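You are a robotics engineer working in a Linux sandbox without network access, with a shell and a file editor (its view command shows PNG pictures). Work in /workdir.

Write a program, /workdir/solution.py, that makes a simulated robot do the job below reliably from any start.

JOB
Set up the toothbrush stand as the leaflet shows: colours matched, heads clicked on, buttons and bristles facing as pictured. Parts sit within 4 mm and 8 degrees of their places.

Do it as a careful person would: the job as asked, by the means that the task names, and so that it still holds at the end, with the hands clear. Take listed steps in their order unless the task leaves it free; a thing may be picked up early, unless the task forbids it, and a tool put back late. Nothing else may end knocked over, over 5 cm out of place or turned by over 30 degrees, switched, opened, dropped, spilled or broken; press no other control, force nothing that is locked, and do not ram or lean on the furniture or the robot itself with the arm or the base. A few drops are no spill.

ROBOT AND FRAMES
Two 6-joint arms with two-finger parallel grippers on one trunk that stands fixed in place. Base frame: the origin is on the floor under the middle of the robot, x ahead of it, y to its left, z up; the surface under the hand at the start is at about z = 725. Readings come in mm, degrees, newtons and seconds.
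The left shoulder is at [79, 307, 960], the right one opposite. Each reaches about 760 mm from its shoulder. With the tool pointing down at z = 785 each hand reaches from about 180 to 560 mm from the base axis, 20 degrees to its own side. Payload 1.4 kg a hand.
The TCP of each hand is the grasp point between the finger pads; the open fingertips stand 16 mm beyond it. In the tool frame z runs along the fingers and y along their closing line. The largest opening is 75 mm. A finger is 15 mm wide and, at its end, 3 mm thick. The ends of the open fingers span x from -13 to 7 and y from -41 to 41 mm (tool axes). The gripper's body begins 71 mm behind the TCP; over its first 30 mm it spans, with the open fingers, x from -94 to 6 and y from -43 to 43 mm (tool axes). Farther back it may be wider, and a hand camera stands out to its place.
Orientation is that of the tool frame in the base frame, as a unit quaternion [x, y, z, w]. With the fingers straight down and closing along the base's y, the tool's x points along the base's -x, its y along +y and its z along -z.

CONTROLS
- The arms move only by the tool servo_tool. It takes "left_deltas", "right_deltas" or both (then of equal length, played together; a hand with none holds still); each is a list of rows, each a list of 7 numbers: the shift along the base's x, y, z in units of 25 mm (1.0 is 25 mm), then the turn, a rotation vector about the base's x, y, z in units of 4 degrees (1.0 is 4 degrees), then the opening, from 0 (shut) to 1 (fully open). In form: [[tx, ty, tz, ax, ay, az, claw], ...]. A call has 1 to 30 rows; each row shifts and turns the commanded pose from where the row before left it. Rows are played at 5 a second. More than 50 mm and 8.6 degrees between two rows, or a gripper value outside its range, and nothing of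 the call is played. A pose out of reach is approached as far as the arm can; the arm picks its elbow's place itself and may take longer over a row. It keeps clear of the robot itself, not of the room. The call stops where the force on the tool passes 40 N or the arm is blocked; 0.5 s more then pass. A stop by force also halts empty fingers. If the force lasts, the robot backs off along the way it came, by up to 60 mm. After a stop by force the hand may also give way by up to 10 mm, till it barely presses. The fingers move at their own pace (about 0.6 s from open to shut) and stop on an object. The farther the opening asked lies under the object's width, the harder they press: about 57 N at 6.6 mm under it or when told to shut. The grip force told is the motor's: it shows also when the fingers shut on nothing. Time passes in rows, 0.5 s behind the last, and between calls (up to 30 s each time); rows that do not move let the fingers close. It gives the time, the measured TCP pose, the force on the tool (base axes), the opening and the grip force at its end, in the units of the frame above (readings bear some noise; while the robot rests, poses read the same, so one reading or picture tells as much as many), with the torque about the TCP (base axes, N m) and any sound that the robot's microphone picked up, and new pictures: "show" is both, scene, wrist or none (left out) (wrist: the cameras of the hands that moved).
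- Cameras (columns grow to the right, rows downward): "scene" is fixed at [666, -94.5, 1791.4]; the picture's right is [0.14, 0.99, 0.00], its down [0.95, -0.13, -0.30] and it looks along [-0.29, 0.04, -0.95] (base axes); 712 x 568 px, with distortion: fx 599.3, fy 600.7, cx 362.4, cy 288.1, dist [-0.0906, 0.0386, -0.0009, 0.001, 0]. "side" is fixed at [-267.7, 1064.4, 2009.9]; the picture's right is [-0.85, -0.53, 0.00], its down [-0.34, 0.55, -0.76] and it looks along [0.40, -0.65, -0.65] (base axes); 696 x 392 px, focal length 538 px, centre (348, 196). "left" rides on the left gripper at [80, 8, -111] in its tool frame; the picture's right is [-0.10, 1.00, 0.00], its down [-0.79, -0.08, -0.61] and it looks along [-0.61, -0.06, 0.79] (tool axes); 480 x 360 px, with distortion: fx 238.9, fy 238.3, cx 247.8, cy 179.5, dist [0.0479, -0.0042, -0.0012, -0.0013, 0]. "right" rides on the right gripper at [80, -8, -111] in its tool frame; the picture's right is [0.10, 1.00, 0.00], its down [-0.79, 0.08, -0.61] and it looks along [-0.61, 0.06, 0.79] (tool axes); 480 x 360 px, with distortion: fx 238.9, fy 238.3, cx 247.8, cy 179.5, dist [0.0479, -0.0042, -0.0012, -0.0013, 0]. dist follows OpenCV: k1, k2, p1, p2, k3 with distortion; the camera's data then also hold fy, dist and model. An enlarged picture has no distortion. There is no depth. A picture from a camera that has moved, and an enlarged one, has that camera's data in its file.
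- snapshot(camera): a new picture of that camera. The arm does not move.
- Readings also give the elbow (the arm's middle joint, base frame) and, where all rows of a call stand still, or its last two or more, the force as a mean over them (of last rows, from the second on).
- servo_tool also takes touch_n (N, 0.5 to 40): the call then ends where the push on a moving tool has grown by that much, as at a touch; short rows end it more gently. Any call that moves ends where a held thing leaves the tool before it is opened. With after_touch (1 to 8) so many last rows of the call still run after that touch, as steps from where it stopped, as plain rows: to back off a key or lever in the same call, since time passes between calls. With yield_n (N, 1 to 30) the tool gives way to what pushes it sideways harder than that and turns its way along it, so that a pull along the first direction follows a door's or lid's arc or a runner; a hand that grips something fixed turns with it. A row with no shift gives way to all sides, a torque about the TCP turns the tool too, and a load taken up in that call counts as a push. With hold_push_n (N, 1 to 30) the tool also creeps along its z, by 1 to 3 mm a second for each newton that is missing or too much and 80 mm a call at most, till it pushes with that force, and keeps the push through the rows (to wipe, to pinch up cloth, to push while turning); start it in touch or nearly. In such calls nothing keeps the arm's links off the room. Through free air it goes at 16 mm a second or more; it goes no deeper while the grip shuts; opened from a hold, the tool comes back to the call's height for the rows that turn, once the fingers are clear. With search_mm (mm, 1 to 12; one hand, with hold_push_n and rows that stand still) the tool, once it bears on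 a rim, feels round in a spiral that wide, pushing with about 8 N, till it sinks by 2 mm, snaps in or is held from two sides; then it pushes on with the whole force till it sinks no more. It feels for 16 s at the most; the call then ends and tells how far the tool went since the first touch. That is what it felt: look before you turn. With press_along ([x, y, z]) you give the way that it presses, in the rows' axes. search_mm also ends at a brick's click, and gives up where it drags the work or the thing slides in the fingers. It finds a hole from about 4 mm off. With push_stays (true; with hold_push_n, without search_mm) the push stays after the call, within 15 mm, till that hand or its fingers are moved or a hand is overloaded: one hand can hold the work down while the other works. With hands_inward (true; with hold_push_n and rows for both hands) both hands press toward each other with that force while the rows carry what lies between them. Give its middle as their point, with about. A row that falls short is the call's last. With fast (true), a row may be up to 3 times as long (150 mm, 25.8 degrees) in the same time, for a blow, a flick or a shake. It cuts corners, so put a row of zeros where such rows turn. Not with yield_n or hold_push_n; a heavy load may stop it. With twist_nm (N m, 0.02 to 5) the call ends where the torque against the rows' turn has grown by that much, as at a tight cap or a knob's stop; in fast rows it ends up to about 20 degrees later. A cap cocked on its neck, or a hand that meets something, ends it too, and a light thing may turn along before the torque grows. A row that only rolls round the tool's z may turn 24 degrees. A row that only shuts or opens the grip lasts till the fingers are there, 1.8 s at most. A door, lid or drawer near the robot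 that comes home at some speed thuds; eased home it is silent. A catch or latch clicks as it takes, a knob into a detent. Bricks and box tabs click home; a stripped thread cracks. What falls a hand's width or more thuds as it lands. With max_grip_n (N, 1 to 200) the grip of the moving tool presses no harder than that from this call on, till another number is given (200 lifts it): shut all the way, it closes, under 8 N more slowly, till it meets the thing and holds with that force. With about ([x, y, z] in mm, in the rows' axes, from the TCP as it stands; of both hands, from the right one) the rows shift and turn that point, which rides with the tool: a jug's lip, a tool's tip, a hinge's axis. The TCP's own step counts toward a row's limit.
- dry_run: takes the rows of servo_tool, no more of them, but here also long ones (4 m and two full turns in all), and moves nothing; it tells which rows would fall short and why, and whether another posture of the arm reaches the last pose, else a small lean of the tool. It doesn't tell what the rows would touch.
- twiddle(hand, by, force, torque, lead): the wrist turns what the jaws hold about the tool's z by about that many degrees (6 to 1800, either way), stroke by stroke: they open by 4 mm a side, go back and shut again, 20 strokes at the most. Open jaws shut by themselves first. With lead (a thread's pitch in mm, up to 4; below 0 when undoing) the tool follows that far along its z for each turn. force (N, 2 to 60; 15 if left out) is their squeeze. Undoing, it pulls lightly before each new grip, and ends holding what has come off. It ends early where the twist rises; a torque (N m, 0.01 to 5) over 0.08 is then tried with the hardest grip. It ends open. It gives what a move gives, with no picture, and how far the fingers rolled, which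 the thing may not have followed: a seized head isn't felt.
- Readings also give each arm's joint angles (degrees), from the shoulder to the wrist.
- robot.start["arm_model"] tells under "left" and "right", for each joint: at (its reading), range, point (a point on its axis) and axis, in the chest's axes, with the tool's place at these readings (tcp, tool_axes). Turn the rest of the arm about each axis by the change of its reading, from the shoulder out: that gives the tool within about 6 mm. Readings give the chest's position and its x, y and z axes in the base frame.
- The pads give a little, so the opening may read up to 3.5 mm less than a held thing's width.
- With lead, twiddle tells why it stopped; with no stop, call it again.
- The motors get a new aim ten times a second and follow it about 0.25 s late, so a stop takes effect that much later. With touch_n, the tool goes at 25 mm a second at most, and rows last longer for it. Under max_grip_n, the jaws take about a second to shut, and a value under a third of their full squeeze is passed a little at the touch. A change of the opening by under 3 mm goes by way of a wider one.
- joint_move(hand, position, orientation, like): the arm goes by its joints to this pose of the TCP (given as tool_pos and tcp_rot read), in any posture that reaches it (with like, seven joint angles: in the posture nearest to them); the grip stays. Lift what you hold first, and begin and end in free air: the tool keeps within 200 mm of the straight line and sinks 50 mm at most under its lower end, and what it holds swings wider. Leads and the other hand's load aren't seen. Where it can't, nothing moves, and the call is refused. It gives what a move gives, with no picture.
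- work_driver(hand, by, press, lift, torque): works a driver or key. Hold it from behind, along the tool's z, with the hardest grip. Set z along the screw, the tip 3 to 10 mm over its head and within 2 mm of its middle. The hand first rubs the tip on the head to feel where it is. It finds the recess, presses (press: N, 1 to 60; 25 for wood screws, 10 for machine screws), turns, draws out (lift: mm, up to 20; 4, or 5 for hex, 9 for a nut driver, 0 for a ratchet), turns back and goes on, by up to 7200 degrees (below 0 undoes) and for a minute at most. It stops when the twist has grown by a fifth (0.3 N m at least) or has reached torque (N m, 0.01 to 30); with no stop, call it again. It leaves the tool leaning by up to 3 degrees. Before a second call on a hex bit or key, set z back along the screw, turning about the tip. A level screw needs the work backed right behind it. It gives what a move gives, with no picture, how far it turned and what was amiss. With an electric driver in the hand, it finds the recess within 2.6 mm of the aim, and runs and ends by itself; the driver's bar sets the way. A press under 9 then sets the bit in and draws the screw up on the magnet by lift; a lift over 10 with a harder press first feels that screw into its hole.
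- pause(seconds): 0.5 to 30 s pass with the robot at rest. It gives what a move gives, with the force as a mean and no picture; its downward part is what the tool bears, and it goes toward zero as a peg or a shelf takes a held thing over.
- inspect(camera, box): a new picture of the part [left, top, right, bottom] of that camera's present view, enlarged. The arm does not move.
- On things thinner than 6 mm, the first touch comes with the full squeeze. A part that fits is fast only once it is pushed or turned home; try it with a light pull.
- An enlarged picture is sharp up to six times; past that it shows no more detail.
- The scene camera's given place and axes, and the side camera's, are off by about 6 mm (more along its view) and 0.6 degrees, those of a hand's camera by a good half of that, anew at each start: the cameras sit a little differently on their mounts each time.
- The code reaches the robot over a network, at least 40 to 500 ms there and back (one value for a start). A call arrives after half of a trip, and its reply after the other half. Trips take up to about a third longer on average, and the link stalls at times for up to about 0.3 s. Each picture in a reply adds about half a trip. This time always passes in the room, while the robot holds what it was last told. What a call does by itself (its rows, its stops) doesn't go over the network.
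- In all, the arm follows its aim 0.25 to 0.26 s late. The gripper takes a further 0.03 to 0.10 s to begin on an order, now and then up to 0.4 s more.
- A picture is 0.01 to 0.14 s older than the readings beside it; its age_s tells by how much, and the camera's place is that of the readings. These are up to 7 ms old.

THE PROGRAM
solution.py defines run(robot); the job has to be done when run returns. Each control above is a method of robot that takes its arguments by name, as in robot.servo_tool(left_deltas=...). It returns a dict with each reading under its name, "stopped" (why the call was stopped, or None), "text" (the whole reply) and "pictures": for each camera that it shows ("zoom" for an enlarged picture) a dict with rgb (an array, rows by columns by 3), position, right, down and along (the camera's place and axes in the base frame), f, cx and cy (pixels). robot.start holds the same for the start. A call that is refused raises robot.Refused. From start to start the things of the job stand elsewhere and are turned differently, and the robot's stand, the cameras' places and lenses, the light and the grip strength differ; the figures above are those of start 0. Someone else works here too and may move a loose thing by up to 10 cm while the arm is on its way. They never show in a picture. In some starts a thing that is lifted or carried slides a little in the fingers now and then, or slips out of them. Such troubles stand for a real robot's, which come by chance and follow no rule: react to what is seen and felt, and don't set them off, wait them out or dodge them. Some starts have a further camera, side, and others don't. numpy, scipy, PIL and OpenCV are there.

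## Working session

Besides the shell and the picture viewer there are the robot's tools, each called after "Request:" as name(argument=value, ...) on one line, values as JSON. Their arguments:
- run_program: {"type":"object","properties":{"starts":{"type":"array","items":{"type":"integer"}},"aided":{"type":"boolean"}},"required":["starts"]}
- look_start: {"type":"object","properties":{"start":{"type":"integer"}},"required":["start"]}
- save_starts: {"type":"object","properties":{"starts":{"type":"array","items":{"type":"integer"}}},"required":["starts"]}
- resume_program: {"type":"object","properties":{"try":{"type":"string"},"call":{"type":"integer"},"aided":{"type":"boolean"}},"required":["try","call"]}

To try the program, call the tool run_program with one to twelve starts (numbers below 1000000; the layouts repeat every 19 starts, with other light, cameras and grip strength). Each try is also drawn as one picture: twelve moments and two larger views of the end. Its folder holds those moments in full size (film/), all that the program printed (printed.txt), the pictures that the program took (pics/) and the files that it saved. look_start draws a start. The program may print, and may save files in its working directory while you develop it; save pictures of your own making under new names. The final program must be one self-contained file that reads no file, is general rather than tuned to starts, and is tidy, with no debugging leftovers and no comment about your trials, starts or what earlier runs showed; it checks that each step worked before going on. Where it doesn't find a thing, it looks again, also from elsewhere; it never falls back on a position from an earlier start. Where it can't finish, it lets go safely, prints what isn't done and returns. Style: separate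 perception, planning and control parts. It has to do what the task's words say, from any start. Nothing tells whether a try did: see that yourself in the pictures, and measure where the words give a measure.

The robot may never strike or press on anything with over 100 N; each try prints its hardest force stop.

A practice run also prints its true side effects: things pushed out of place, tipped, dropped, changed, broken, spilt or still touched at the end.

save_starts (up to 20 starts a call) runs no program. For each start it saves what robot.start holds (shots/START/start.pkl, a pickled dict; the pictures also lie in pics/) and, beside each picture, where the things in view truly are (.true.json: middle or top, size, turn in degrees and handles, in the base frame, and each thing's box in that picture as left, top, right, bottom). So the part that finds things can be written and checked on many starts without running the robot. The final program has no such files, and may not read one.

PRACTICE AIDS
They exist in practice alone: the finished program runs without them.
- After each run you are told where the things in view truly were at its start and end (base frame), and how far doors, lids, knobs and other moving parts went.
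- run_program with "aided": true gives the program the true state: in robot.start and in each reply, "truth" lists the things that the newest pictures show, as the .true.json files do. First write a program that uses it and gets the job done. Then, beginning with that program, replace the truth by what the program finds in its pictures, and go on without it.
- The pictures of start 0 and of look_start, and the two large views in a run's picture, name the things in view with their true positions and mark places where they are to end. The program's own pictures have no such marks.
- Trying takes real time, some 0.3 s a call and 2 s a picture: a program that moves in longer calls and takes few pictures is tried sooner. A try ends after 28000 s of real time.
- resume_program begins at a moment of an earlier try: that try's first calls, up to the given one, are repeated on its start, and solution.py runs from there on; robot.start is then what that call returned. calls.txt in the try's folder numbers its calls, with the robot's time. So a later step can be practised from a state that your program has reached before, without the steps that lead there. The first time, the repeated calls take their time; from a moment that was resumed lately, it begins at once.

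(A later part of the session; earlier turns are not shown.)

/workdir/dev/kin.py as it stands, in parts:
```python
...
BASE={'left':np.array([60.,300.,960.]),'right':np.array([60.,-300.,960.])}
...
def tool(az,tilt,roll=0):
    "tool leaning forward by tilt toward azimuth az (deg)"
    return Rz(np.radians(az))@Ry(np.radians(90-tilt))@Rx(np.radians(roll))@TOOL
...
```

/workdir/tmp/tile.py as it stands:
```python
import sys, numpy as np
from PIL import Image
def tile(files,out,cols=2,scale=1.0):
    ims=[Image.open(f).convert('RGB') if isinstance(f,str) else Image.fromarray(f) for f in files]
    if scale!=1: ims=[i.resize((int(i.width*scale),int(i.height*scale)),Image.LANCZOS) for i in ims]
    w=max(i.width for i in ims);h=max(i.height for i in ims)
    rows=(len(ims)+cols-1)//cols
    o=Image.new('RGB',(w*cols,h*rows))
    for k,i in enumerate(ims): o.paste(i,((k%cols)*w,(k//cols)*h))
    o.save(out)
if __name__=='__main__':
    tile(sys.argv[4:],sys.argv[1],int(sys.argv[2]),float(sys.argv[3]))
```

```bash
cd /workdir; cat runs/004_start0/printed.txt
```

```text
/workdir/runs/004_start0 True 3.13.15 (main, Aug  5 2026, 12:25:43) [GCC 15.3.0] ['Refused', 'start']
zero 0.9 [310.3, -242.5, 1017.3] [0.001, 1.0, 0.002, -0.003] [10.9, 6.9, 0.0, 88.9, 84.6, 89.8, 11.0] [0.2, 0.3, -0.5] None [] 1.15
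clock: 0.9
left_tool_pos: [376.2, 446.4, 944.5]
left_tcp_rot: [-0.001, 1.0, 0.007, 0.003]
left_force: [0.2, -0.4, 0.9]
left_mean force: [-0.07, -0.14, 0.21]
left_moment: [0.01, -0.02, -0.02]
left_width: 75.1
left_gripper_force: 0.1
left_joint angles: [-21.8, 25.8, 0.0, 80.9, 72.8, 90.7, -21.7]
left_elbow: [187.2, 350.0, 1198.6]
right_tool_pos: [310.3, -242.5, 1017.3]
right_tcp_rot: [0.001, 1.0, 0.002, -0.003]
right_force: [0.2, 0.3, -0.5]
right_mean force: [-0.2, -0.05, -0.01]
right_moment: [-0.01, 0.03, 0.01]
right_width: 74.7
right_gripper_force: 0.2
right_joint angles: [10.9, 6.9, 0.0, 88.9, 84.6, 89.8, 11.0]
right_elbow: [111.6, -291.8, 1220.7]
right joints allow a turn about the tool's z of: [110.0, -130.0]
chest position: [-0.1, -0.0, 960.2]
chest axes: [[1.0, 0.0, 0.0], [0.0, 1.0, 0.0], [0.0, 0.0, 1.0]]
zero 2.4 [310.3, -242.5, 1017.3] [0.001, 1.0, 0.002, -0.003] [10.9, 6.9, 0.0, 88.9, 84.6, 89.8, 11.0] [0.7, 0.2, 0.3] None [] 1.41
out 4.0 [408.9, -242.1, 918.3] [0.002, 1.0, 0.001, -0.005] [8.3, 29.3, 0.0, 81.8, 69.4, 89.8, 8.4] [-1.3, 0.3, -1.0] None [] 2.29
zero 5.5 [408.9, -242.2, 918.4] [0.002, 1.0, 0.001, -0.004] [8.3, 29.3, 0.0, 81.9, 69.4, 89.8, 8.4] [-0.3, -0.2, 0.0] None [] 1.4
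zero 7.0 [409.0, -242.2, 918.4] [0.002, 1.0, 0.001, -0.004] [8.3, 29.3, 0.0, 81.8, 69.4, 89.8, 8.4] [-0.3, 0.0, 0.1] None [] 2.48
big0+1 8.8 [447.6, -241.8, 918.9] [0.002, 1.0, 0.001, -0.002] [7.6, 38.4, 0.0, 67.1, 74.6, 89.8, 7.8] [-0.7, -0.4, 1.8] None [] 1.68
big0-1 10.7 [410.7, -242.9, 916.9] [0.001, 1.0, 0.001, -0.005] [8.1, 29.8, 0.0, 81.3, 69.4, 89.8, 8.2] [0.4, -0.3, 0.6] None [] 1.45
big0-1 12.6 [373.5, -243.2, 915.8] [0.0, 1.0, 0.001, -0.006] [9.0, 21.7, 0.0, 93.5, 65.5, 89.8, 9.0] [1.3, 1.0, 0.9] None [] 2.46
big0+1 14.5 [409.9, -241.6, 917.6] [0.001, 1.0, 0.002, -0.002] [8.4, 29.2, 0.0, 82.0, 68.9, 89.8, 8.5] [-0.8, 0.5, -0.8] None [] 1.71
zero 15.9 [409.9, -241.6, 917.7] [0.001, 1.0, 0.002, -0.002] [8.4, 29.2, 0.0, 82.0, 68.9, 89.8, 8.5] [0.0, -0.1, -0.5] None [] 1.5
big1+1 17.8 [411.1, -205.5, 919.0] [0.001, 1.0, 0.002, -0.001] [13.3, 30.9, 0.0, 79.0, 70.1, 89.7, 13.4] [-0.5, -0.1, -0.2] None [] 2.62
big1-1 19.6 [410.1, -241.5, 916.3] [0.002, 1.0, 0.001, -0.006] [8.3, 29.8, 0.0, 81.5, 69.4, 89.8, 8.5] [0.6, 0.7, 0.0] None [] 2.28
big1-1 21.5 [410.1, -279.4, 916.0] [0.002, 1.0, 0.001, -0.005] [2.9, 28.9, 0.0, 82.9, 68.8, 89.9, 3.1] [0.7, 1.0, 0.9] None [] 1.85
big1+1 23.4 [410.1, -243.4, 918.3] [0.0, 1.0, 0.002, -0.001] [8.1, 29.1, 0.0, 82.0, 69.0, 89.8, 8.1] [0.4, -0.3, -0.6] None [] 2.83
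zero 24.9 [410.1, -243.4, 918.3] [0.0, 1.0, 0.002, -0.001] [8.1, 29.1, 0.0, 82.0, 69.0, 89.8, 8.1] [-0.6, -0.5, 0.4] None [] 1.44
big2+1 26.7 [409.3, -243.2, 951.5] [0.001, 1.0, 0.001, -0.007] [8.1, 29.1, 0.0, 74.5, 77.1, 89.8, 8.2] [0.2, 0.0, 0.0] None [] 1.13
big2-1 28.6 [410.1, -242.9, 919.4] [0.001, 1.0, 0.002, 0.0] [8.2, 29.1, 0.0, 81.8, 69.2, 89.8, 8.3] [0.1, -0.3, 0.4] None [] 2.02
big2-1 30.4 [411.3, -242.4, 882.2] [0.001, 1.0, 0.002, 0.0] [8.2, 30.9, 0.0, 87.6, 61.5, 89.8, 8.3] [-0.5, -0.3, -0.1] None [] 1.68
big2+1 32.3 [410.0, -242.5, 914.7] [0.001, 1.0, 0.001, -0.006] [8.2, 29.8, 0.0, 81.8, 69.0, 89.8, 8.3] [-0.4, -0.8, -0.1] None [] 1.84
zero 33.8 [410.0, -242.5, 914.7] [0.001, 1.0, 0.001, -0.006] [8.2, 29.8, 0.0, 81.8, 69.0, 89.8, 8.3] [-0.3, 0.1, -0.1] None [] 2.23
small0+1 34.8 [410.4, -242.5, 915.5] [0.001, 1.0, 0.001, -0.006] [8.2, 29.8, 0.0, 81.7, 69.2, 89.8, 8.3] [-0.9, 0.7, -0.2] None [] 1.03
small0+1 35.9 [412.1, -242.6, 917.4] [0.002, 1.0, 0.001, -0.003] [8.1, 29.8, 0.0, 81.1, 69.3, 89.8, 8.3] [0.4, 1.0, 0.1] None [] 0.94
small0+1 37.0 [413.8, -242.2, 917.9] [0.001, 1.0, 0.002, -0.002] [8.2, 30.0, 0.0, 80.7, 69.5, 89.8, 8.3] [-0.9, -0.3, 0.8] None [] 1.06
small0+1 38.0 [414.5, -242.3, 917.6] [0.002, 1.0, 0.002, -0.002] [8.1, 30.2, 0.0, 80.5, 69.5, 89.8, 8.3] [-0.6, 1.0, 0.4] None [] 1.11
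small0+1 39.1 [415.3, -242.3, 918.4] [0.002, 1.0, 0.002, -0.002] [8.1, 30.4, 0.0, 80.0, 69.7, 89.8, 8.3] [0.2, 0.0, 0.8] None [] 2.28
small0+1 40.1 [415.9, -242.3, 917.9] [0.002, 1.0, 0.002, -0.002] [8.1, 30.6, 0.0, 79.8, 69.8, 89.8, 8.3] [-0.6, -0.4, 0.6] None [] 1.77
small0+1 41.2 [416.6, -242.6, 918.1] [0.002, 1.0, 0.001, -0.003] [8.1, 30.8, 0.0, 79.5, 69.9, 89.8, 8.3] [-2.4, 0.2, 0.3] None [] 1.78
small0+1 42.2 [418.0, -242.1, 918.6] [0.002, 1.0, 0.002, -0.002] [8.1, 31.0, 0.0, 79.1, 70.1, 89.8, 8.3] [0.2, -0.4, -0.3] None [] 1.18
small0+1 43.3 [418.9, -241.9, 918.4] [0.002, 1.0, 0.002, -0.002] [8.1, 31.2, 0.0, 78.8, 70.2, 89.8, 8.3] [0.3, 0.3, 0.2] None [] 1.01
small0+1 44.4 [420.2, -242.8, 917.6] [0.002, 1.0, 0.002, -0.002] [8.0, 31.6, 0.0, 78.4, 70.3, 89.8, 8.2] [-2.9, -0.8, -0.2] None [] 1.72
small0+1 45.4 [421.2, -242.6, 917.8] [0.002, 1.0, 0.001, -0.002] [8.0, 31.8, 0.0, 78.0, 70.4, 89.8, 8.2] [-1.8, -0.3, -0.3] None [] 0.83
small0+1 46.5 [422.2, -241.8, 917.8] [0.001, 1.0, 0.002, -0.002] [8.1, 32.0, 0.0, 77.6, 70.5, 89.8, 8.2] [-0.1, 0.2, 0.3] None [] 0.78
small0+1 47.5 [423.6, -241.6, 918.2] [0.001, 1.0, 0.002, -0.002] [8.0, 32.3, 0.0, 77.1, 70.8, 89.8, 8.2] [-1.3, -0.1, -1.0] None [] 1.11
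small0+1 48.6 [424.4, -241.9, 918.3] [0.001, 1.0, 0.002, -0.001] [8.0, 32.6, 0.0, 76.7, 70.9, 89.8, 8.2] [-1.5, -0.4, 0.3] None [] 1.01
small0-1 49.7 [424.1, -242.2, 918.1] [0.002, 1.0, 0.002, -0.002] [8.0, 32.5, 0.0, 76.8, 70.8, 89.8, 8.2] [0.8, 0.1, 0.1] None [] 2.31
small0-1 50.8 [423.5, -242.2, 917.4] [0.002, 1.0, 0.001, -0.003] [8.0, 32.5, 0.0, 77.0, 70.8, 89.8, 8.2] [-0.2, 0.1, -0.3] None [] 1.08
small0-1 51.9 [421.3, -242.3, 915.6] [0.001, 1.0, 0.001, -0.006] [8.0, 32.4, 0.0, 77.7, 70.6, 89.8, 8.2] [0.3, 0.3, 0.3] None [] 0.96
small0-1 52.9 [420.6, -242.0, 915.0] [0.001, 1.0, 0.001, -0.006] [8.0, 32.3, 0.0, 78.0, 70.4, 89.8, 8.2] [1.9, -0.2, -0.1] None [] 1.11
small0-1 54.0 [419.5, -242.4, 915.4] [0.001, 1.0, 0.001, -0.006] [8.0, 32.0, 0.0, 78.4, 70.4, 89.8, 8.1] [-0.8, -0.7, -1.2] None [] 0.9
small0-1 55.0 [418.5, -242.2, 915.9] [0.001, 1.0, 0.001, -0.005] [8.1, 31.6, 0.0, 78.7, 70.3, 89.8, 8.2] [0.9, 0.3, 0.0] None [] 2.48
small0-1 56.1 [416.8, -242.8, 915.5] [0.001, 1.0, 0.001, -0.006] [8.0, 31.3, 0.0, 79.3, 70.0, 89.8, 8.1] [0.8, 0.4, 0.3] None [] 1.24
small0-1 57.2 [416.7, -242.6, 915.6] [0.001, 1.0, 0.001, -0.006] [8.1, 31.3, 0.0, 79.3, 70.0, 89.8, 8.2] [0.6, -0.6, 0.3] None [] 1.08
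small0-1 58.3 [416.0, -242.4, 915.8] [0.001, 1.0, 0.001, -0.006] [8.1, 31.0, 0.0, 79.6, 70.0, 89.8, 8.2] [0.6, -0.6, -0.1] None [] 0.99
small0-1 59.3 [414.4, -242.7, 915.9] [0.001, 1.0, 0.001, -0.006] [8.1, 30.8, 0.0, 80.1, 69.8, 89.8, 8.2] [1.3, -0.3, 0.0] None [] 1.68
small0-1 60.4 [413.3, -242.8, 916.4] [0.001, 1.0, 0.001, -0.005] [8.1, 30.5, 0.0, 80.4, 69.7, 89.8, 8.2] [0.9, -0.5, 0.6] None [] 1.76
small0-1 61.5 [412.4, -242.8, 915.8] [0.001, 1.0, 0.001, -0.006] [8.1, 30.2, 0.0, 80.9, 69.5, 89.8, 8.2] [0.4, -0.2, 1.0] None [] 1.09
small0-1 62.5 [410.7, -243.0, 915.7] [0.0, 1.0, 0.001, -0.005] [8.1, 29.9, 0.0, 81.4, 69.3, 89.8, 8.2] [1.0, 0.8, -0.1] None [] 0.88
small0-1 63.6 [410.5, -242.7, 915.5] [0.001, 1.0, 0.001, -0.006] [8.2, 30.0, 0.0, 81.4, 69.3, 89.8, 8.2] [1.1, 0.8, -0.4] None [] 0.79
small1+1 64.6 [409.9, -242.1, 916.0] [0.001, 1.0, 0.001, -0.006] [8.3, 29.7, 0.0, 81.7, 69.3, 89.8, 8.3] [-0.2, -0.5, -0.5] None [] 0.82
small1+1 65.7 [409.6, -240.8, 916.0] [0.0, 1.0, 0.001, -0.006] [8.5, 29.7, 0.0, 81.7, 69.3, 89.8, 8.5] [0.4, 0.8, -0.3] None [] 1.74
small1+1 66.8 [409.6, -240.9, 916.1] [0.0, 1.0, 0.001, -0.006] [8.5, 29.7, 0.0, 81.7, 69.3, 89.8, 8.5] [0.4, 0.2, 0.9] None [] 1.01
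small1+1 67.8 [409.6, -239.6, 916.1] [0.0, 1.0, 0.001, -0.006] [8.6, 29.7, 0.0, 81.7, 69.3, 89.8, 8.7] [0.9, -0.5, -0.5] None [] 1.0
small1+1 68.9 [409.4, -238.4, 915.9] [0.0, 1.0, 0.001, -0.006] [8.8, 29.8, 0.0, 81.6, 69.3, 89.8, 8.8] [-2.0, -0.2, -0.1] None [] 0.81
small1+1 70.0 [409.5, -237.6, 916.3] [0.0, 1.0, 0.001, -0.005] [8.9, 29.7, 0.0, 81.6, 69.3, 89.8, 8.9] [0.3, -0.5, 0.2] None [] 0.9
small1+1 71.0 [409.7, -236.8, 916.3] [0.0, 1.0, 0.001, -0.005] [9.0, 29.7, 0.0, 81.5, 69.3, 89.8, 9.1] [0.4, -0.5, -0.3] None [] 1.38
small1+1 72.1 [410.4, -235.3, 917.3] [0.001, 1.0, 0.001, -0.003] [9.2, 29.8, 0.0, 81.3, 69.4, 89.8, 9.3] [-1.1, 0.1, -0.9] None [] 0.8
small1+1 73.1 [410.2, -234.4, 917.6] [0.001, 1.0, 0.001, -0.003] [9.3, 29.7, 0.0, 81.3, 69.4, 89.8, 9.4] [-0.8, -0.8, 0.1] None [] 0.8
small1+1 74.2 [409.9, -233.5, 917.4] [0.001, 1.0, 0.001, -0.003] [9.5, 29.7, 0.0, 81.3, 69.4, 89.8, 9.6] [-0.2, 0.3, -0.9] None [] 0.84
small1+1 75.2 [410.2, -232.4, 917.5] [0.001, 1.0, 0.001, -0.003] [9.6, 29.7, 0.0, 81.3, 69.4, 89.8, 9.7] [-0.7, 0.1, 0.3] None [] 1.01
small1+1 76.3 [409.9, -231.4, 917.5] [0.001, 1.0, 0.001, -0.003] [9.8, 29.7, 0.0, 81.3, 69.4, 89.8, 9.9] [-1.2, 0.6, 0.3] None [] 1.63
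small1+1 77.3 [411.0, -230.3, 918.0] [0.001, 1.0, 0.002, -0.003] [9.9, 29.9, 0.0, 80.9, 69.4, 89.8, 10.0] [-0.1, 0.2, 0.5] None [] 0.72
small1+1 78.4 [410.7, -229.3, 917.7] [0.001, 1.0, 0.002, -0.003] [10.0, 29.9, 0.0, 80.9, 69.4, 89.8, 10.1] [-2.0, -0.7, -0.4] None [] 0.92
small1-1 79.5 [410.5, -229.3, 917.9] [0.001, 1.0, 0.002, -0.003] [10.0, 29.9, 0.0, 80.9, 69.5, 89.8, 10.2] [-0.7, 0.3, -0.3] None [] 0.86
small1-1 80.5 [410.5, -230.0, 918.0] [0.002, 1.0, 0.002, -0.003] [10.0, 29.9, 0.0, 80.9, 69.5, 89.8, 10.1] [1.4, -0.1, 0.2] None [] 0.99
small1-1 81.6 [410.6, -230.4, 918.0] [0.002, 1.0, 0.002, -0.003] [9.9, 29.9, 0.0, 80.9, 69.5, 89.8, 10.1] [-0.1, 0.2, -0.1] None [] 1.51
small1-1 82.7 [410.7, -231.5, 917.9] [0.002, 1.0, 0.002, -0.003] [9.8, 29.9, 0.0, 81.0, 69.5, 89.8, 9.9] [-0.3, 0.3, -0.4] None [] 0.9
small1-1 83.7 [410.9, -232.3, 918.0] [0.002, 1.0, 0.002, -0.003] [9.6, 29.9, 0.0, 81.0, 69.5, 89.8, 9.8] [0.4, 0.0, -0.5] None [] 0.88
small1-1 84.8 [410.8, -233.5, 917.4] [0.002, 1.0, 0.002, -0.003] [9.5, 29.9, 0.0, 81.1, 69.3, 89.8, 9.7] [0.3, -0.7, 0.8] None [] 0.93
small1-1 85.9 [411.0, -234.6, 917.2] [0.002, 1.0, 0.002, -0.003] [9.3, 29.9, 0.0, 81.1, 69.4, 89.8, 9.5] [-0.1, 0.7, 0.7] None [] 0.86
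small1-1 86.9 [411.2, -235.9, 917.3] [0.002, 1.0, 0.001, -0.003] [9.1, 29.9, 0.0, 81.1, 69.4, 89.8, 9.3] [-0.2, -0.1, -0.4] None [] 1.52
small1-1 88.0 [411.2, -235.9, 917.3] [0.002, 1.0, 0.001, -0.003] [9.1, 29.9, 0.0, 81.1, 69.4, 89.8, 9.3] [1.1, 0.4, -0.6] None [] 0.91
small1-1 89.0 [410.2, -237.9, 916.1] [0.002, 1.0, 0.001, -0.005] [8.8, 29.8, 0.0, 81.4, 69.3, 89.8, 9.0] [0.1, -0.5, -1.2] None [] 0.78
small1-1 90.1 [410.2, -238.3, 916.2] [0.002, 1.0, 0.001, -0.005] [8.8, 29.8, 0.0, 81.4, 69.3, 89.8, 9.0] [0.3, -0.3, 0.1] None [] 0.78
small1-1 91.2 [410.4, -239.8, 916.2] [0.002, 1.0, 0.001, -0.005] [8.6, 29.8, 0.0, 81.4, 69.3, 89.8, 8.8] [0.4, 0.8, 1.0] None [] 0.77
small1-1 92.2 [410.4, -239.8, 916.2] [0.002, 1.0, 0.001, -0.005] [8.6, 29.8, 0.0, 81.4, 69.3, 89.8, 8.8] [0.1, -0.3, 0.7] None [] 1.33
small1-1 93.3 [410.6, -241.4, 916.4] [0.002, 1.0, 0.001, -0.005] [8.3, 29.8, 0.0, 81.5, 69.3, 89.8, 8.5] [0.6, 0.0, 0.3] None [] 0.67
small2+1 94.4 [410.4, -241.4, 916.7] [0.002, 1.0, 0.001, -0.005] [8.3, 29.8, 0.0, 81.5, 69.3, 89.8, 8.5] [0.2, -1.0, 0.1] None [] 0.7
small2+1 95.4 [409.8, -241.7, 916.6] [0.002, 1.0, 0.001, -0.006] [8.3, 29.7, 0.0, 81.5, 69.5, 89.8, 8.5] [0.5, -0.8, -0.1] None [] 0.79
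small2+1 96.5 [409.8, -242.0, 916.7] [0.002, 1.0, 0.001, -0.007] [8.3, 29.7, 0.0, 81.5, 69.6, 89.8, 8.5] [-0.5, -0.2, 0.6] None [] 0.63
small2+1 97.6 [409.8, -241.9, 918.2] [0.002, 1.0, 0.001, -0.007] [8.3, 29.7, 0.0, 81.2, 69.9, 89.8, 8.5] [0.2, 0.5, 0.1] None [] 1.26
small2+1 98.6 [409.9, -242.2, 918.9] [0.001, 1.0, 0.001, -0.007] [8.3, 29.7, 0.0, 81.0, 70.1, 89.8, 8.4] [0.2, -0.2, -1.1] None [] 0.62
small2+1 99.7 [410.2, -242.2, 920.0] [0.002, 1.0, 0.001, -0.007] [8.2, 29.7, 0.0, 80.7, 70.3, 89.8, 8.4] [-0.7, 0.1, -0.4] None [] 0.76
small2+1 100.8 [409.8, -242.2, 921.6] [0.001, 1.0, 0.001, -0.006] [8.3, 29.5, 0.0, 80.7, 70.4, 89.8, 8.4] [0.2, 0.1, -0.2] None [] 0.71
small2+1 101.8 [410.2, -241.8, 922.8] [0.001, 1.0, 0.001, -0.005] [8.3, 29.5, 0.0, 80.4, 70.6, 89.8, 8.4] [0.6, 1.2, -0.1] None [] 0.62
small2+1 102.9 [410.2, -241.7, 923.7] [0.001, 1.0, 0.001, -0.006] [8.3, 29.5, 0.0, 80.2, 71.0, 89.8, 8.4] [-1.3, -0.2, 0.1] None [] 1.23
small2+1 104.0 [409.9, -241.4, 925.2] [0.0, 1.0, 0.001, -0.006] [8.4, 29.5, 0.0, 79.9, 71.2, 89.8, 8.4] [-1.8, -0.1, 0.0] None [] 0.61
small2+1 105.0 [409.7, -242.2, 925.7] [0.001, 1.0, 0.001, -0.006] [8.3, 29.4, 0.0, 79.9, 71.4, 89.8, 8.4] [-0.2, 0.1, -1.2] None [] 0.67
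small2+1 106.1 [410.3, -242.1, 927.7] [0.001, 1.0, 0.001, -0.005] [8.3, 29.4, 0.0, 79.5, 71.7, 89.8, 8.4] [1.7, 0.4, -0.5] None [] 0.66
small2+1 107.2 [410.2, -242.4, 928.5] [0.001, 1.0, 0.001, -0.006] [8.2, 29.5, 0.0, 79.2, 72.0, 89.8, 8.3] [-0.5, 0.2, -0.4] None [] 0.6
small2+1 108.2 [409.5, -241.0, 929.0] [0.0, 1.0, 0.001, -0.006] [8.4, 29.3, 0.0, 79.3, 72.1, 89.8, 8.4] [1.3, 0.1, -0.4] None [] 0.62
small2-1 109.3 [409.8, -242.2, 928.9] [0.001, 1.0, 0.001, -0.006] [8.3, 29.4, 0.0, 79.2, 72.0, 89.8, 8.4] [0.5, -0.3, -0.1] None [] 1.27
small2-1 110.4 [410.2, -242.6, 928.8] [0.001, 1.0, 0.001, -0.005] [8.2, 29.4, 0.0, 79.3, 72.0, 89.8, 8.3] [0.4, -0.4, 0.4] None [] 0.6
small2-1 111.4 [410.1, -242.0, 928.0] [0.001, 1.0, 0.001, -0.005] [8.3, 29.4, 0.0, 79.5, 71.7, 89.8, 8.4] [0.5, 0.3, 0.6] None [] 0.57
small2-1 112.5 [410.3, -242.2, 927.5] [0.001, 1.0, 0.001, -0.004] [8.2, 29.3, 0.0, 79.6, 71.6, 89.8, 8.3] [0.4, -0.5, 0.6] None [] 0.86
small2-1 113.5 [409.9, -242.1, 926.0] [0.001, 1.0, 0.001, -0.005] [8.3, 29.3, 0.0, 80.0, 71.3, 89.8, 8.3] [-0.4, 0.8, 0.3] None [] 1.07
small2-1 114.6 [409.9, -242.1, 926.0] [0.001, 1.0, 0.001, -0.005] [8.3, 29.4, 0.0, 79.9, 71.3, 89.8, 8.3] [0.1, -0.5, -0.2] None [] 0.8
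small2-1 115.7 [410.5, -242.6, 924.6] [0.001, 1.0, 0.001, -0.004] [8.2, 29.4, 0.0, 80.2, 70.8, 89.8, 8.3] [-0.2, -0.4, 0.6] None [] 1.36
small2-1 116.7 [410.2, -242.1, 923.8] [0.001, 1.0, 0.001, -0.003] [8.3, 29.3, 0.0, 80.4, 70.7, 89.8, 8.3] [0.1, -0.4, -0.5] None [] 0.62
small2-1 117.8 [410.4, -242.3, 922.8] [0.001, 1.0, 0.001, -0.003] [8.2, 29.3, 0.0, 80.7, 70.4, 89.8, 8.3] [0.0, 0.1, 0.4] None [] 0.89
small2-1 118.8 [410.7, -242.2, 922.3] [0.001, 1.0, 0.001, -0.003] [8.3, 29.3, 0.0, 80.7, 70.2, 89.8, 8.3] [0.6, 0.1, 0.9] None [] 1.17
small2-1 119.9 [411.0, -241.9, 921.9] [0.0, 1.0, 0.002, -0.002] [8.3, 29.3, 0.0, 80.9, 70.0, 89.8, 8.3] [0.5, 0.3, -0.3] None [] 0.89
small2-1 121.0 [411.4, -241.8, 921.8] [0.0, 1.0, 0.002, -0.002] [8.3, 29.4, 0.0, 80.9, 69.9, 89.8, 8.3] [-0.2, 0.4, 0.1] None [] 0.91
small2-1 122.2 [410.5, -241.9, 919.7] [0.0, 1.0, 0.002, -0.003] [8.3, 29.3, 0.0, 81.3, 69.6, 89.8, 8.3] [-0.9, 0.6, 0.2] None [] 1.32
small2-1 123.2 [410.8, -242.1, 919.1] [0.001, 1.0, 0.002, -0.002] [8.2, 29.4, 0.0, 81.5, 69.4, 89.8, 8.3] [0.1, 0.1, -0.1] None [] 0.75
{'stopped': None, 'text': 'right hand would fall short: row 1 (row 1: joint 4 at its end (1 is at the shoulder); short by 161.0 mm and 0.0 degrees; no clear posture reaches the last pose from here)', 'right hand would fall short': 'row 1 (row 1: joint 4 at its end (1 is at the shoulder); short by 161.0 mm and 0.0 degrees; no clear posture reaches the last pose from here)', 'pictures': {}}
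clock: 126.4
left_tool_pos: [376.4, 446.3, 944.5]
left_tcp_rot: [-0.001, 1.0, 0.007, 0.003]
left_force: [-0.1, 0.8, -0.1]
left_mean force: [-0.08, 0.07, 0.05]
left_moment: [-0.06, 0.0, 0.04]
left_width: 75.1
left_gripper_force: 0.1
left_joint angles: [-21.8, 25.8, 0.0, 80.9, 72.8, 90.7, -21.7]
left_elbow: [187.2, 350.0, 1198.6]
right_tool_pos: [410.7, -241.8, 919.2]
right_tcp_rot: [0.0, 1.0, 0.002, -0.002]
right_force: [-0.4, 0.0, 1.3]
right_mean force: [0.09, -0.15, 0.29]
right_moment: [0.01, -0.02, 0.03]
right_width: 74.7
right_gripper_force: 0.0
right_joint angles: [8.3, 29.3, 0.0, 81.5, 69.4, 89.8, 8.3]
right_elbow: [209.4, -280.9, 1188.8]
chest position: [-0.1, -0.0, 960.2]
chest axes: [[1.0, 0.0, 0.0], [0.0, 1.0, 0.0], [0.0, 0.0, 1.0]]
```

```bash
cd /workdir; cat > dev/ctl.py <<'E'
import numpy as np, pickle, time
from scipy.spatial.transform import Rotation as Ro
from PIL import Image
from kin import *
np.set_printoptions(precision=1,suppress=True,linewidth=200)
class Ctl:
    def __init__(s,robot):
        s.r=robot; s.last=robot.start; s.log=[]
        s.p={h:np.array(s.last[h+'_tool_pos'],float) for h in BASE}
        s.R={h:Ro.from_quat(s.last[h+'_tcp_rot']).as_matrix() for h in BASE}
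        s.g={h:min(1,s.last[h+'_width']/75) for h in BASE}
        s.shots=[]
    def pose(s,h): return np.array(s.last[h+'_tool_pos']),Ro.from_quat(s.last[h+'_tcp_rot']).as_matrix()
    def rows(s,h,p,R,g,mm,deg,n=None):
        p=s.p[h] if p is None else np.array(p,float); R=s.R[h] if R is None else R
        if g is not None: s.g[h]=g
        d=p-s.p[h]; w=np.degrees(Ro.from_matrix(R@s.R[h].T).as_rotvec())
        n=n or max(1,int(np.ceil(max(np.linalg.norm(d)/mm,np.linalg.norm(w)/deg))))
        s.p[h]=p; s.R[h]=R
        return [[*map(float,d/n/25),*map(float,w/n/4),float(s.g[h])]]*n
    def go(s,h,p=None,R=None,g=None,mm=40,deg=8,tail=0,tag='',**k):
        rows=s.rows(h,p,R,g,mm,deg)+[[0]*6+[float(s.g[h])]]*tail
        for i in range(0,len(rows),30):
            r=s.r.servo_tool(**{h+'_deltas':rows[i:i+30]},**k); s.last=r
            if r['stopped']: break
        pm,Rm=s.pose(h)
        extra=[l for l in r['text'].split('\n') if l.split(':')[0] not in s.r.start and 'allow' not in l and 'mean force' not in l]
        print(f"{r['clock']:.0f}s {tag} {h} cmd",s.p[h],'err',pm-s.p[h],np.degrees(Ro.from_matrix(Rm@s.R[h].T).as_rotvec()),'F',r[h+'_force'],'w',r[h+'_width'],r[h+'_gripper_force'],r['stopped'] or '',extra or '')
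        if r['stopped']: s.p[h],s.R[h]=pm,Rm
        s.log.append((h,s.p[h],s.R[h],{a:b for a,b in r.items() if a!='pictures'}))
        return r
    def keep(s,name,pic,r=None):
        s.shots.append(dict(name=name,pic=pic,read={a:b for a,b in s.last.items() if a!='pictures'},truth=(r or {}).get('truth')))
        Image.fromarray(pic['rgb']).save(name+'.png'); return pic
    def snap(s,cam,name):
        r=s.r.snapshot(camera=cam); return s.keep(name,r['pictures'][cam],r)
    def zoom(s,cam,box,name):
        r=s.r.inspect(camera=cam,box=[int(b) for b in box]); return s.keep(name,r['pictures']['zoom'],r)
    def save(s): pickle.dump(dict(shots=s.shots,log=s.log),open('data.pkl','wb'))
    def cam(s,h):
        p,R=s.pose(h); st=s.r.start; p0=np.array(st[h+'_tool_pos']); R0=Ro.from_quat(st[h+'_tcp_rot']).as_matrix(); c=dict(st['pictures'][h])
        c['position']=p+R@R0.T@(c['position']-p0)
        for k in ('right','down','along'): c[k]=R@R0.T@c[k]
        return c
    def at(s,cam,X,rad,name):
        c=s.cam(cam) if cam in BASE else s.r.start['pictures'][cam]
        u,z=project(c,X); w=rad*c['f']/z; H,W=c['rgb'].shape[:2]
        return s.zoom(cam,[max(0,u[0]-w*W/H),max(0,u[1]-w),min(W,u[0]+w*W/H),min(H,u[1]+w)],name)
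def project(c,X):
    Y=(np.asarray(X,float)-c['position'])@np.array([c['right'],c['down'],c['along']]).T
    x=Y[...,0]/Y[...,2];y=Y[...,1]/Y[...,2]
    if 'dist' in c:
        k1,k2,p1,p2,k3=c['dist'];r=x*x+y*y;f=1+k1*r+k2*r*r
        x,y=x*f+2*p1*x*y+p2*(r+2*x*x),y*f+p1*(r+2*y*y)+2*p2*x*y
    return np.stack([c['f']*x+c['cx'],c.get('fy',c['f'])*y+c['cy']],-1),Y[...,2]
E
cat > solution.py <<'E'
import sys; sys.path.insert(0,'/workdir/dev')
from ctl import *
def run(robot):
    c=Ctl(robot)
    try: job(c)
    finally: c.save()
def job(c):
    c.go('left',[380,330,960],tool(-10,0))
    c.go('left',[370,290,925],tool(-10,45))
    c.snap('left','l1'); c.at('left',[396,275,860],35,'l1a'); c.at('left',[396,275,820],60,'l1b')
    c.go('left',[345,284,850],tool(-10,52))
    c.snap('left','l2'); c.at('left',[396,275,860],35,'l2a'); c.at('left',[396,275,770],60,'l2b')
    c.go('left',[345,284,980],tool(-10,45))
    c.go('left',[480,190,900],tool(-15,45))
    c.snap('left','l3'); c.at('left',[517,175,785],80,'l3a')
    c.go('left',[380,330,980],tool(-10,10))
    c.go('right',[400,-320,900],tool(0,40))
    c.go('right',[420,-345,815],tool(0,45))
    c.snap('right','r1'); c.at('right',[440,-370,770],50,'r1a')
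    c.go('right',[420,-345,900],tool(0,10))
    c.go('right',[310,-317,760],tool(0,0))
    c.snap('right','r2'); c.at('right',[310,-317,730],30,'r2a')
    c.go('right',[310,-317,900],tool(0,0))
    c.go('right',[380,-110,850],tool(10,20))
    c.snap('right','r3'); c.at('right',[377,-76,745],60,'r3a'); c.at('right',[400,-180,745],60,'r3b'); c.at('right',[355,20,745],60,'r3c')
    c.go('right',[400,-183,850],tool(10,0))
    c.go('right',[400,-183,775],tool(10,0),mm=20)
    c.snap('right','r4')
    c.go('right',g=0,tail=4,max_grip_n=30)
    c.snap('right','r5')
    c.go('right',[400,-183,790],mm=4,tail=3); print(c.last['text'])
    c.at('scene',[377,-76,745],160,'s1')
    c.go('right',[400,-183,775],mm=4,tail=3)
    c.go('right',[330,-183,775],mm=10,tail=3)
    c.at('scene',[377,-76,745],160,'s2')
    c.go('right',g=1,tail=3)
    c.go('right',[330,-183,900])
E
```

```text
(no output)
```

Request:
run_program(starts=[0], aided=true)

```text
start 0: the program ran to its end; ended at 54 s after 40 calls; force stops 0; side effects: none; picture: runs/005_start0/film.png
truly, at the start (base frame, mm): toothbrush stand middle [377.0, -76.0, 755.0], turned -78.0 degrees; toothbrush handle middle [374.0, 147.0, 805.0], turned -100.0 degrees; marker ring middle [328.0, -414.0, 729.0], turned -177.0 degrees; toothbrush handle middle [396.0, 275.0, 805.0], turned -100.0 degrees; marker ring middle [310.0, -317.0, 729.0], turned 138.0 degrees; toothbrush handle middle [385.0, 211.0, 805.0], turned -100.0 degrees; marker ring middle [590.0, -397.0, 729.0], turned -113.0 degrees; toothpaste dispenser middle [517.0, 175.0, 783.0], turned -85.0 degrees; rinsing beaker middle [508.0, 14.0, 763.0], turned -155.0 degrees; brush head middle [440.0, -320.0, 768.0], turned -90.0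 degrees; brush head middle [440.0, -370.0, 768.0], turned -90.0 degrees; brush head middle [440.0, -420.0, 768.0], turned -90.0 degrees; handle holder middle [385.0, 211.0, 735.0], turned -100.0 degrees; brush head rack middle [415.0, -370.0, 736.0], turned -90.0 degrees
truly, at the end (base frame, mm): toothbrush stand middle [344.0, -69.0, 755.0], turned -90.0 degrees; toothbrush handle middle [374.0, 147.0, 805.0], turned -100.0 degrees; marker ring middle [328.0, -414.0, 729.0], turned -177.0 degrees; toothbrush handle middle [396.0, 275.0, 805.0], turned -100.0 degrees; marker ring middle [310.0, -317.0, 729.0], turned 138.0 degrees; toothbrush handle middle [385.0, 211.0, 805.0], turned -100.0 degrees; marker ring middle [590.0, -397.0, 729.0], turned -113.0 degrees; toothpaste dispenser middle [517.0, 175.0, 783.0], turned -85.0 degrees; rinsing beaker middle [508.0, 14.0, 763.0], turned -155.0 degrees; brush head middle [440.0, -320.0, 768.0], turned -90.0 degrees; brush head middle [440.0, -370.0, 768.0], turned -90.0 degrees; brush head middle [440.0, -420.0, 768.0], turned -90.0 degrees; brush head rack middle [415.0, -370.0, 736.0], turned -90.0 degrees; handle holder middle [385.0, 211.0, 735.0], turned -100.0 degrees
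1 0.0  
12s  left cmd [480. 190. 900.] err [-2.2  2.1 -0.9] [0.  0.1 0.2] F [-1.2, 0.3, -0.6] w 75.1 0.0  
16s  left cmd [380. 330. 980.] err [-0.7 -0.2  0.4] [-0.3  0.2 -0. ] F [-0.7, -0.5, -0.6] w 75.1 0.1  
18s  right cmd [ 400. -320.  900.] err [2.1 0.5 2.7] [-0.2 -0.4 -0.2] F [1.3, -0.4, 0.1] w 74.7 0.2  
19s  right cmd [ 420. -345.  815.] err [1.6 1.  1.5] [-0.3  0.1 -0.2] F [-1.5, -0.1, 0.9] w 74.7 0.2  
22s  right cmd [ 420. -345.  900.] err [-1.2  1.1  0.6] [ 0.  -0.2  0. ] F [-1.6, 0.3, 0.3] w 74.7 0.0  
24s  right cmd [ 310. -317.  760.] err [ 0.2 -0.5  1.6] [ 0.1 -0.2  0. ] F [-0.3, 0.5, 0.5] w 74.7 0.0  
27s  right cmd [ 310. -317.  900.] err [-0.4 -0.1 -0.9] [0.1 0.3 0. ] F [0.0, 0.7, -0.6] w 74.7 0.1  
30s  right cmd [ 380. -110.  850.] err [-1.   0.8  1.6] [0.  0.3 0.3] F [0.2, -0.6, 0.8] w 74.7 0.0  
34s  right cmd [ 400. -183.  850.] err [-0.2 -0.1  1. ] [-0.2 -0.2 -0.2] F [0.4, 0.0, 0.0] w 74.7 0.0  
35s  right cmd [ 400. -183.  775.] err [2.1 0.4 2.5] [-0.2 -0.4 -0.1] F [-0.5, 0.3, -0.2] w 74.7 0.1  
40s  right cmd [ 400. -183.  775.] err [ 1.9 -2.8  0.6] [-0.3 -0.  -0.2] F [1.4, -1.4, 0.9] w 12.1 23.2  
43s  right cmd [ 400. -183.  790.] err [ 0.4 -2.2 -9.2] [-0.4  0.2 -0.4] F [0.3, -2.0, -3.4] w 11.6 26.9  
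clock: 43.4
left_tool_pos: [379.4, 330.1, 980.8]
left_tcp_rot: [0.086, 0.993, -0.01, 0.086]
left_force: [-0.5, 0.1, 0.6]
left_mean force: [-0.11, -0.33, 0.01]
left_moment: [-0.01, 0.01, 0.02]
left_width: 75.1
left_gripper_force: 0.0
left_joint angles: [-4.8, 11.1, 0.0, 91.2, 68.2, 87.2, -14.6]
left_elbow: [131.9, 305.0, 1216.6]
right_tool_pos: [400.4, -185.2, 780.8]
right_tcp_rot: [-0.084, 0.996, -0.003, -0.002]
right_force: [0.3, -2.0, -3.4]
right_mean force: [0.07, -0.42, -3.55]
right_moment: [0.08, -0.06, 0.0]
right_width: 11.6
right_gripper_force: 26.9
right_joint angles: [17.7, 41.0, 0.0, 95.9, 43.4, 90.2, 8.0]
right_elbow: [243.9, -242.8, 1158.1]
right joints allow a turn about the tool's z of: [110.0, -130.0]
chest position: [-0.1, -0.0, 960.2]
chest axes: [[1.0, 0.0, 0.0], [0.0, 1.0, 0.0], [0.0, 0.0, 1.0]]
47s  right cmd [ 400. -183.  775.] err [ 1.  -2.5  0.7] [-0.2  0.1 -0.2] F [0.2, -1.8, 0.0] w 12.1 28.3  
49s  right cmd [ 330. -183.  775.] err [14.4  0.2  0.4] [ 0.4 -2.5 -0.8] F [2.3, -2.4, 1.1] w 11.5 27.1  
52s  right cmd [ 330. -183.  775.] err [ 1.6  0.3 -0.2] [-0.2 -0.1 -0.1] F [-1.1, 0.8, -0.8] w 75.1 0.1  
54s  right cmd [ 330. -183.  900.] err [ 0.  -1.1 -2.1] [-0.4  0.1 -0. ] F [-0.2, -0.3, -1.2] w 75.1 0.0
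```

```bash
cd /workdir; cat runs/005_start0/printed.txt | cut -c1-220 | head -24; R=runs/005_start0;  python3 tmp/tile.py tmp/a.png 3 1 $R/l1{,a,b}.png $R/l2{,a,b}.png $R/l3{,a}.png $R/r1.png;  python3 tmp/tile.py tmp/b.png 3 1 $R/r1a.png $R/r2{,a}.png $R/r3{,a,b,c}.png $R/r4.png $R/r5.png
```

```text
1s  left cmd [380. 330. 960.] err [ 0.8  0.5 -1.9] [-0.2 -0.1 -0.2] F [1.2, -0.2, -0.2] w 75.1 0.1  
3s  left cmd [370. 290. 925.] err [0.9 0.3 0.2] [0.4 0.2 0.2] F [0.9, 1.1, 0.6] w 75.1 0.0  
7s  left cmd [345. 284. 850.] err [1.4 0.3 1.2] [ 0.2 -0.3 -0.1] F [0.4, 0.2, 0.8] w 75.1 0.0  
10s  left cmd [345. 284. 980.] err [-0.7  0.2 -1.4] [-0.1  0.2 -0.1] F [-0.4, -0.6, -0.8] w 75.1 0.0  
12s  left cmd [480. 190. 900.] err [-2.2  2.1 -0.9] [0.  0.1 0.2] F [-1.2, 0.3, -0.6] w 75.1 0.0  
16s  left cmd [380. 330. 980.] err [-0.7 -0.2  0.4] [-0.3  0.2 -0. ] F [-0.7, -0.5, -0.6] w 75.1 0.1  
18s  right cmd [ 400. -320.  900.] err [2.1 0.5 2.7] [-0.2 -0.4 -0.2] F [1.3, -0.4, 0.1] w 74.7 0.2  
19s  right cmd [ 420. -345.  815.] err [1.6 1.  1.5] [-0.3  0.1 -0.2] F [-1.5, -0.1, 0.9] w 74.7 0.2  
22s  right cmd [ 420. -345.  900.] err [-1.2  1.1  0.6] [ 0.  -0.2  0. ] F [-1.6, 0.3, 0.3] w 74.7 0.0  
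24s  right cmd [ 310. -317.  760.] err [ 0.2 -0.5  1.6] [ 0.1 -0.2  0. ] F [-0.3, 0.5, 0.5] w 74.7 0.0  
27s  right cmd [ 310. -317.  900.] err [-0.4 -0.1 -0.9] [0.1 0.3 0. ] F [0.0, 0.7, -0.6] w 74.7 0.1  
30s  right cmd [ 380. -110.  850.] err [-1.   0.8  1.6] [0.  0.3 0.3] F [0.2, -0.6, 0.8] w 74.7 0.0  
34s  right cmd [ 400. -183.  850.] err [-0.2 -0.1  1. ] [-0.2 -0.2 -0.2] F [0.4, 0.0, 0.0] w 74.7 0.0  
35s  right cmd [ 400. -183.  775.] err [2.1 0.4 2.5] [-0.2 -0.4 -0.1] F [-0.5, 0.3, -0.2] w 74.7 0.1  
40s  right cmd [ 400. -183.  775.] err [ 1.9 -2.8  0.6] [-0.3 -0.  -0.2] F [1.4, -1.4, 0.9] w 12.1 23.2  
43s  right cmd [ 400. -183.  790.] err [ 0.4 -2.2 -9.2] [-0.4  0.2 -0.4] F [0.3, -2.0, -3.4] w 11.6 26.9  
clock: 43.4
left_tool_pos: [379.4, 330.1, 980.8]
left_tcp_rot: [0.086, 0.993, -0.01, 0.086]
left_force: [-0.5, 0.1, 0.6]
left_mean force: [-0.11, -0.33, 0.01]
left_moment: [-0.01, 0.01, 0.02]
left_width: 75.1
left_gripper_force: 0.0
```

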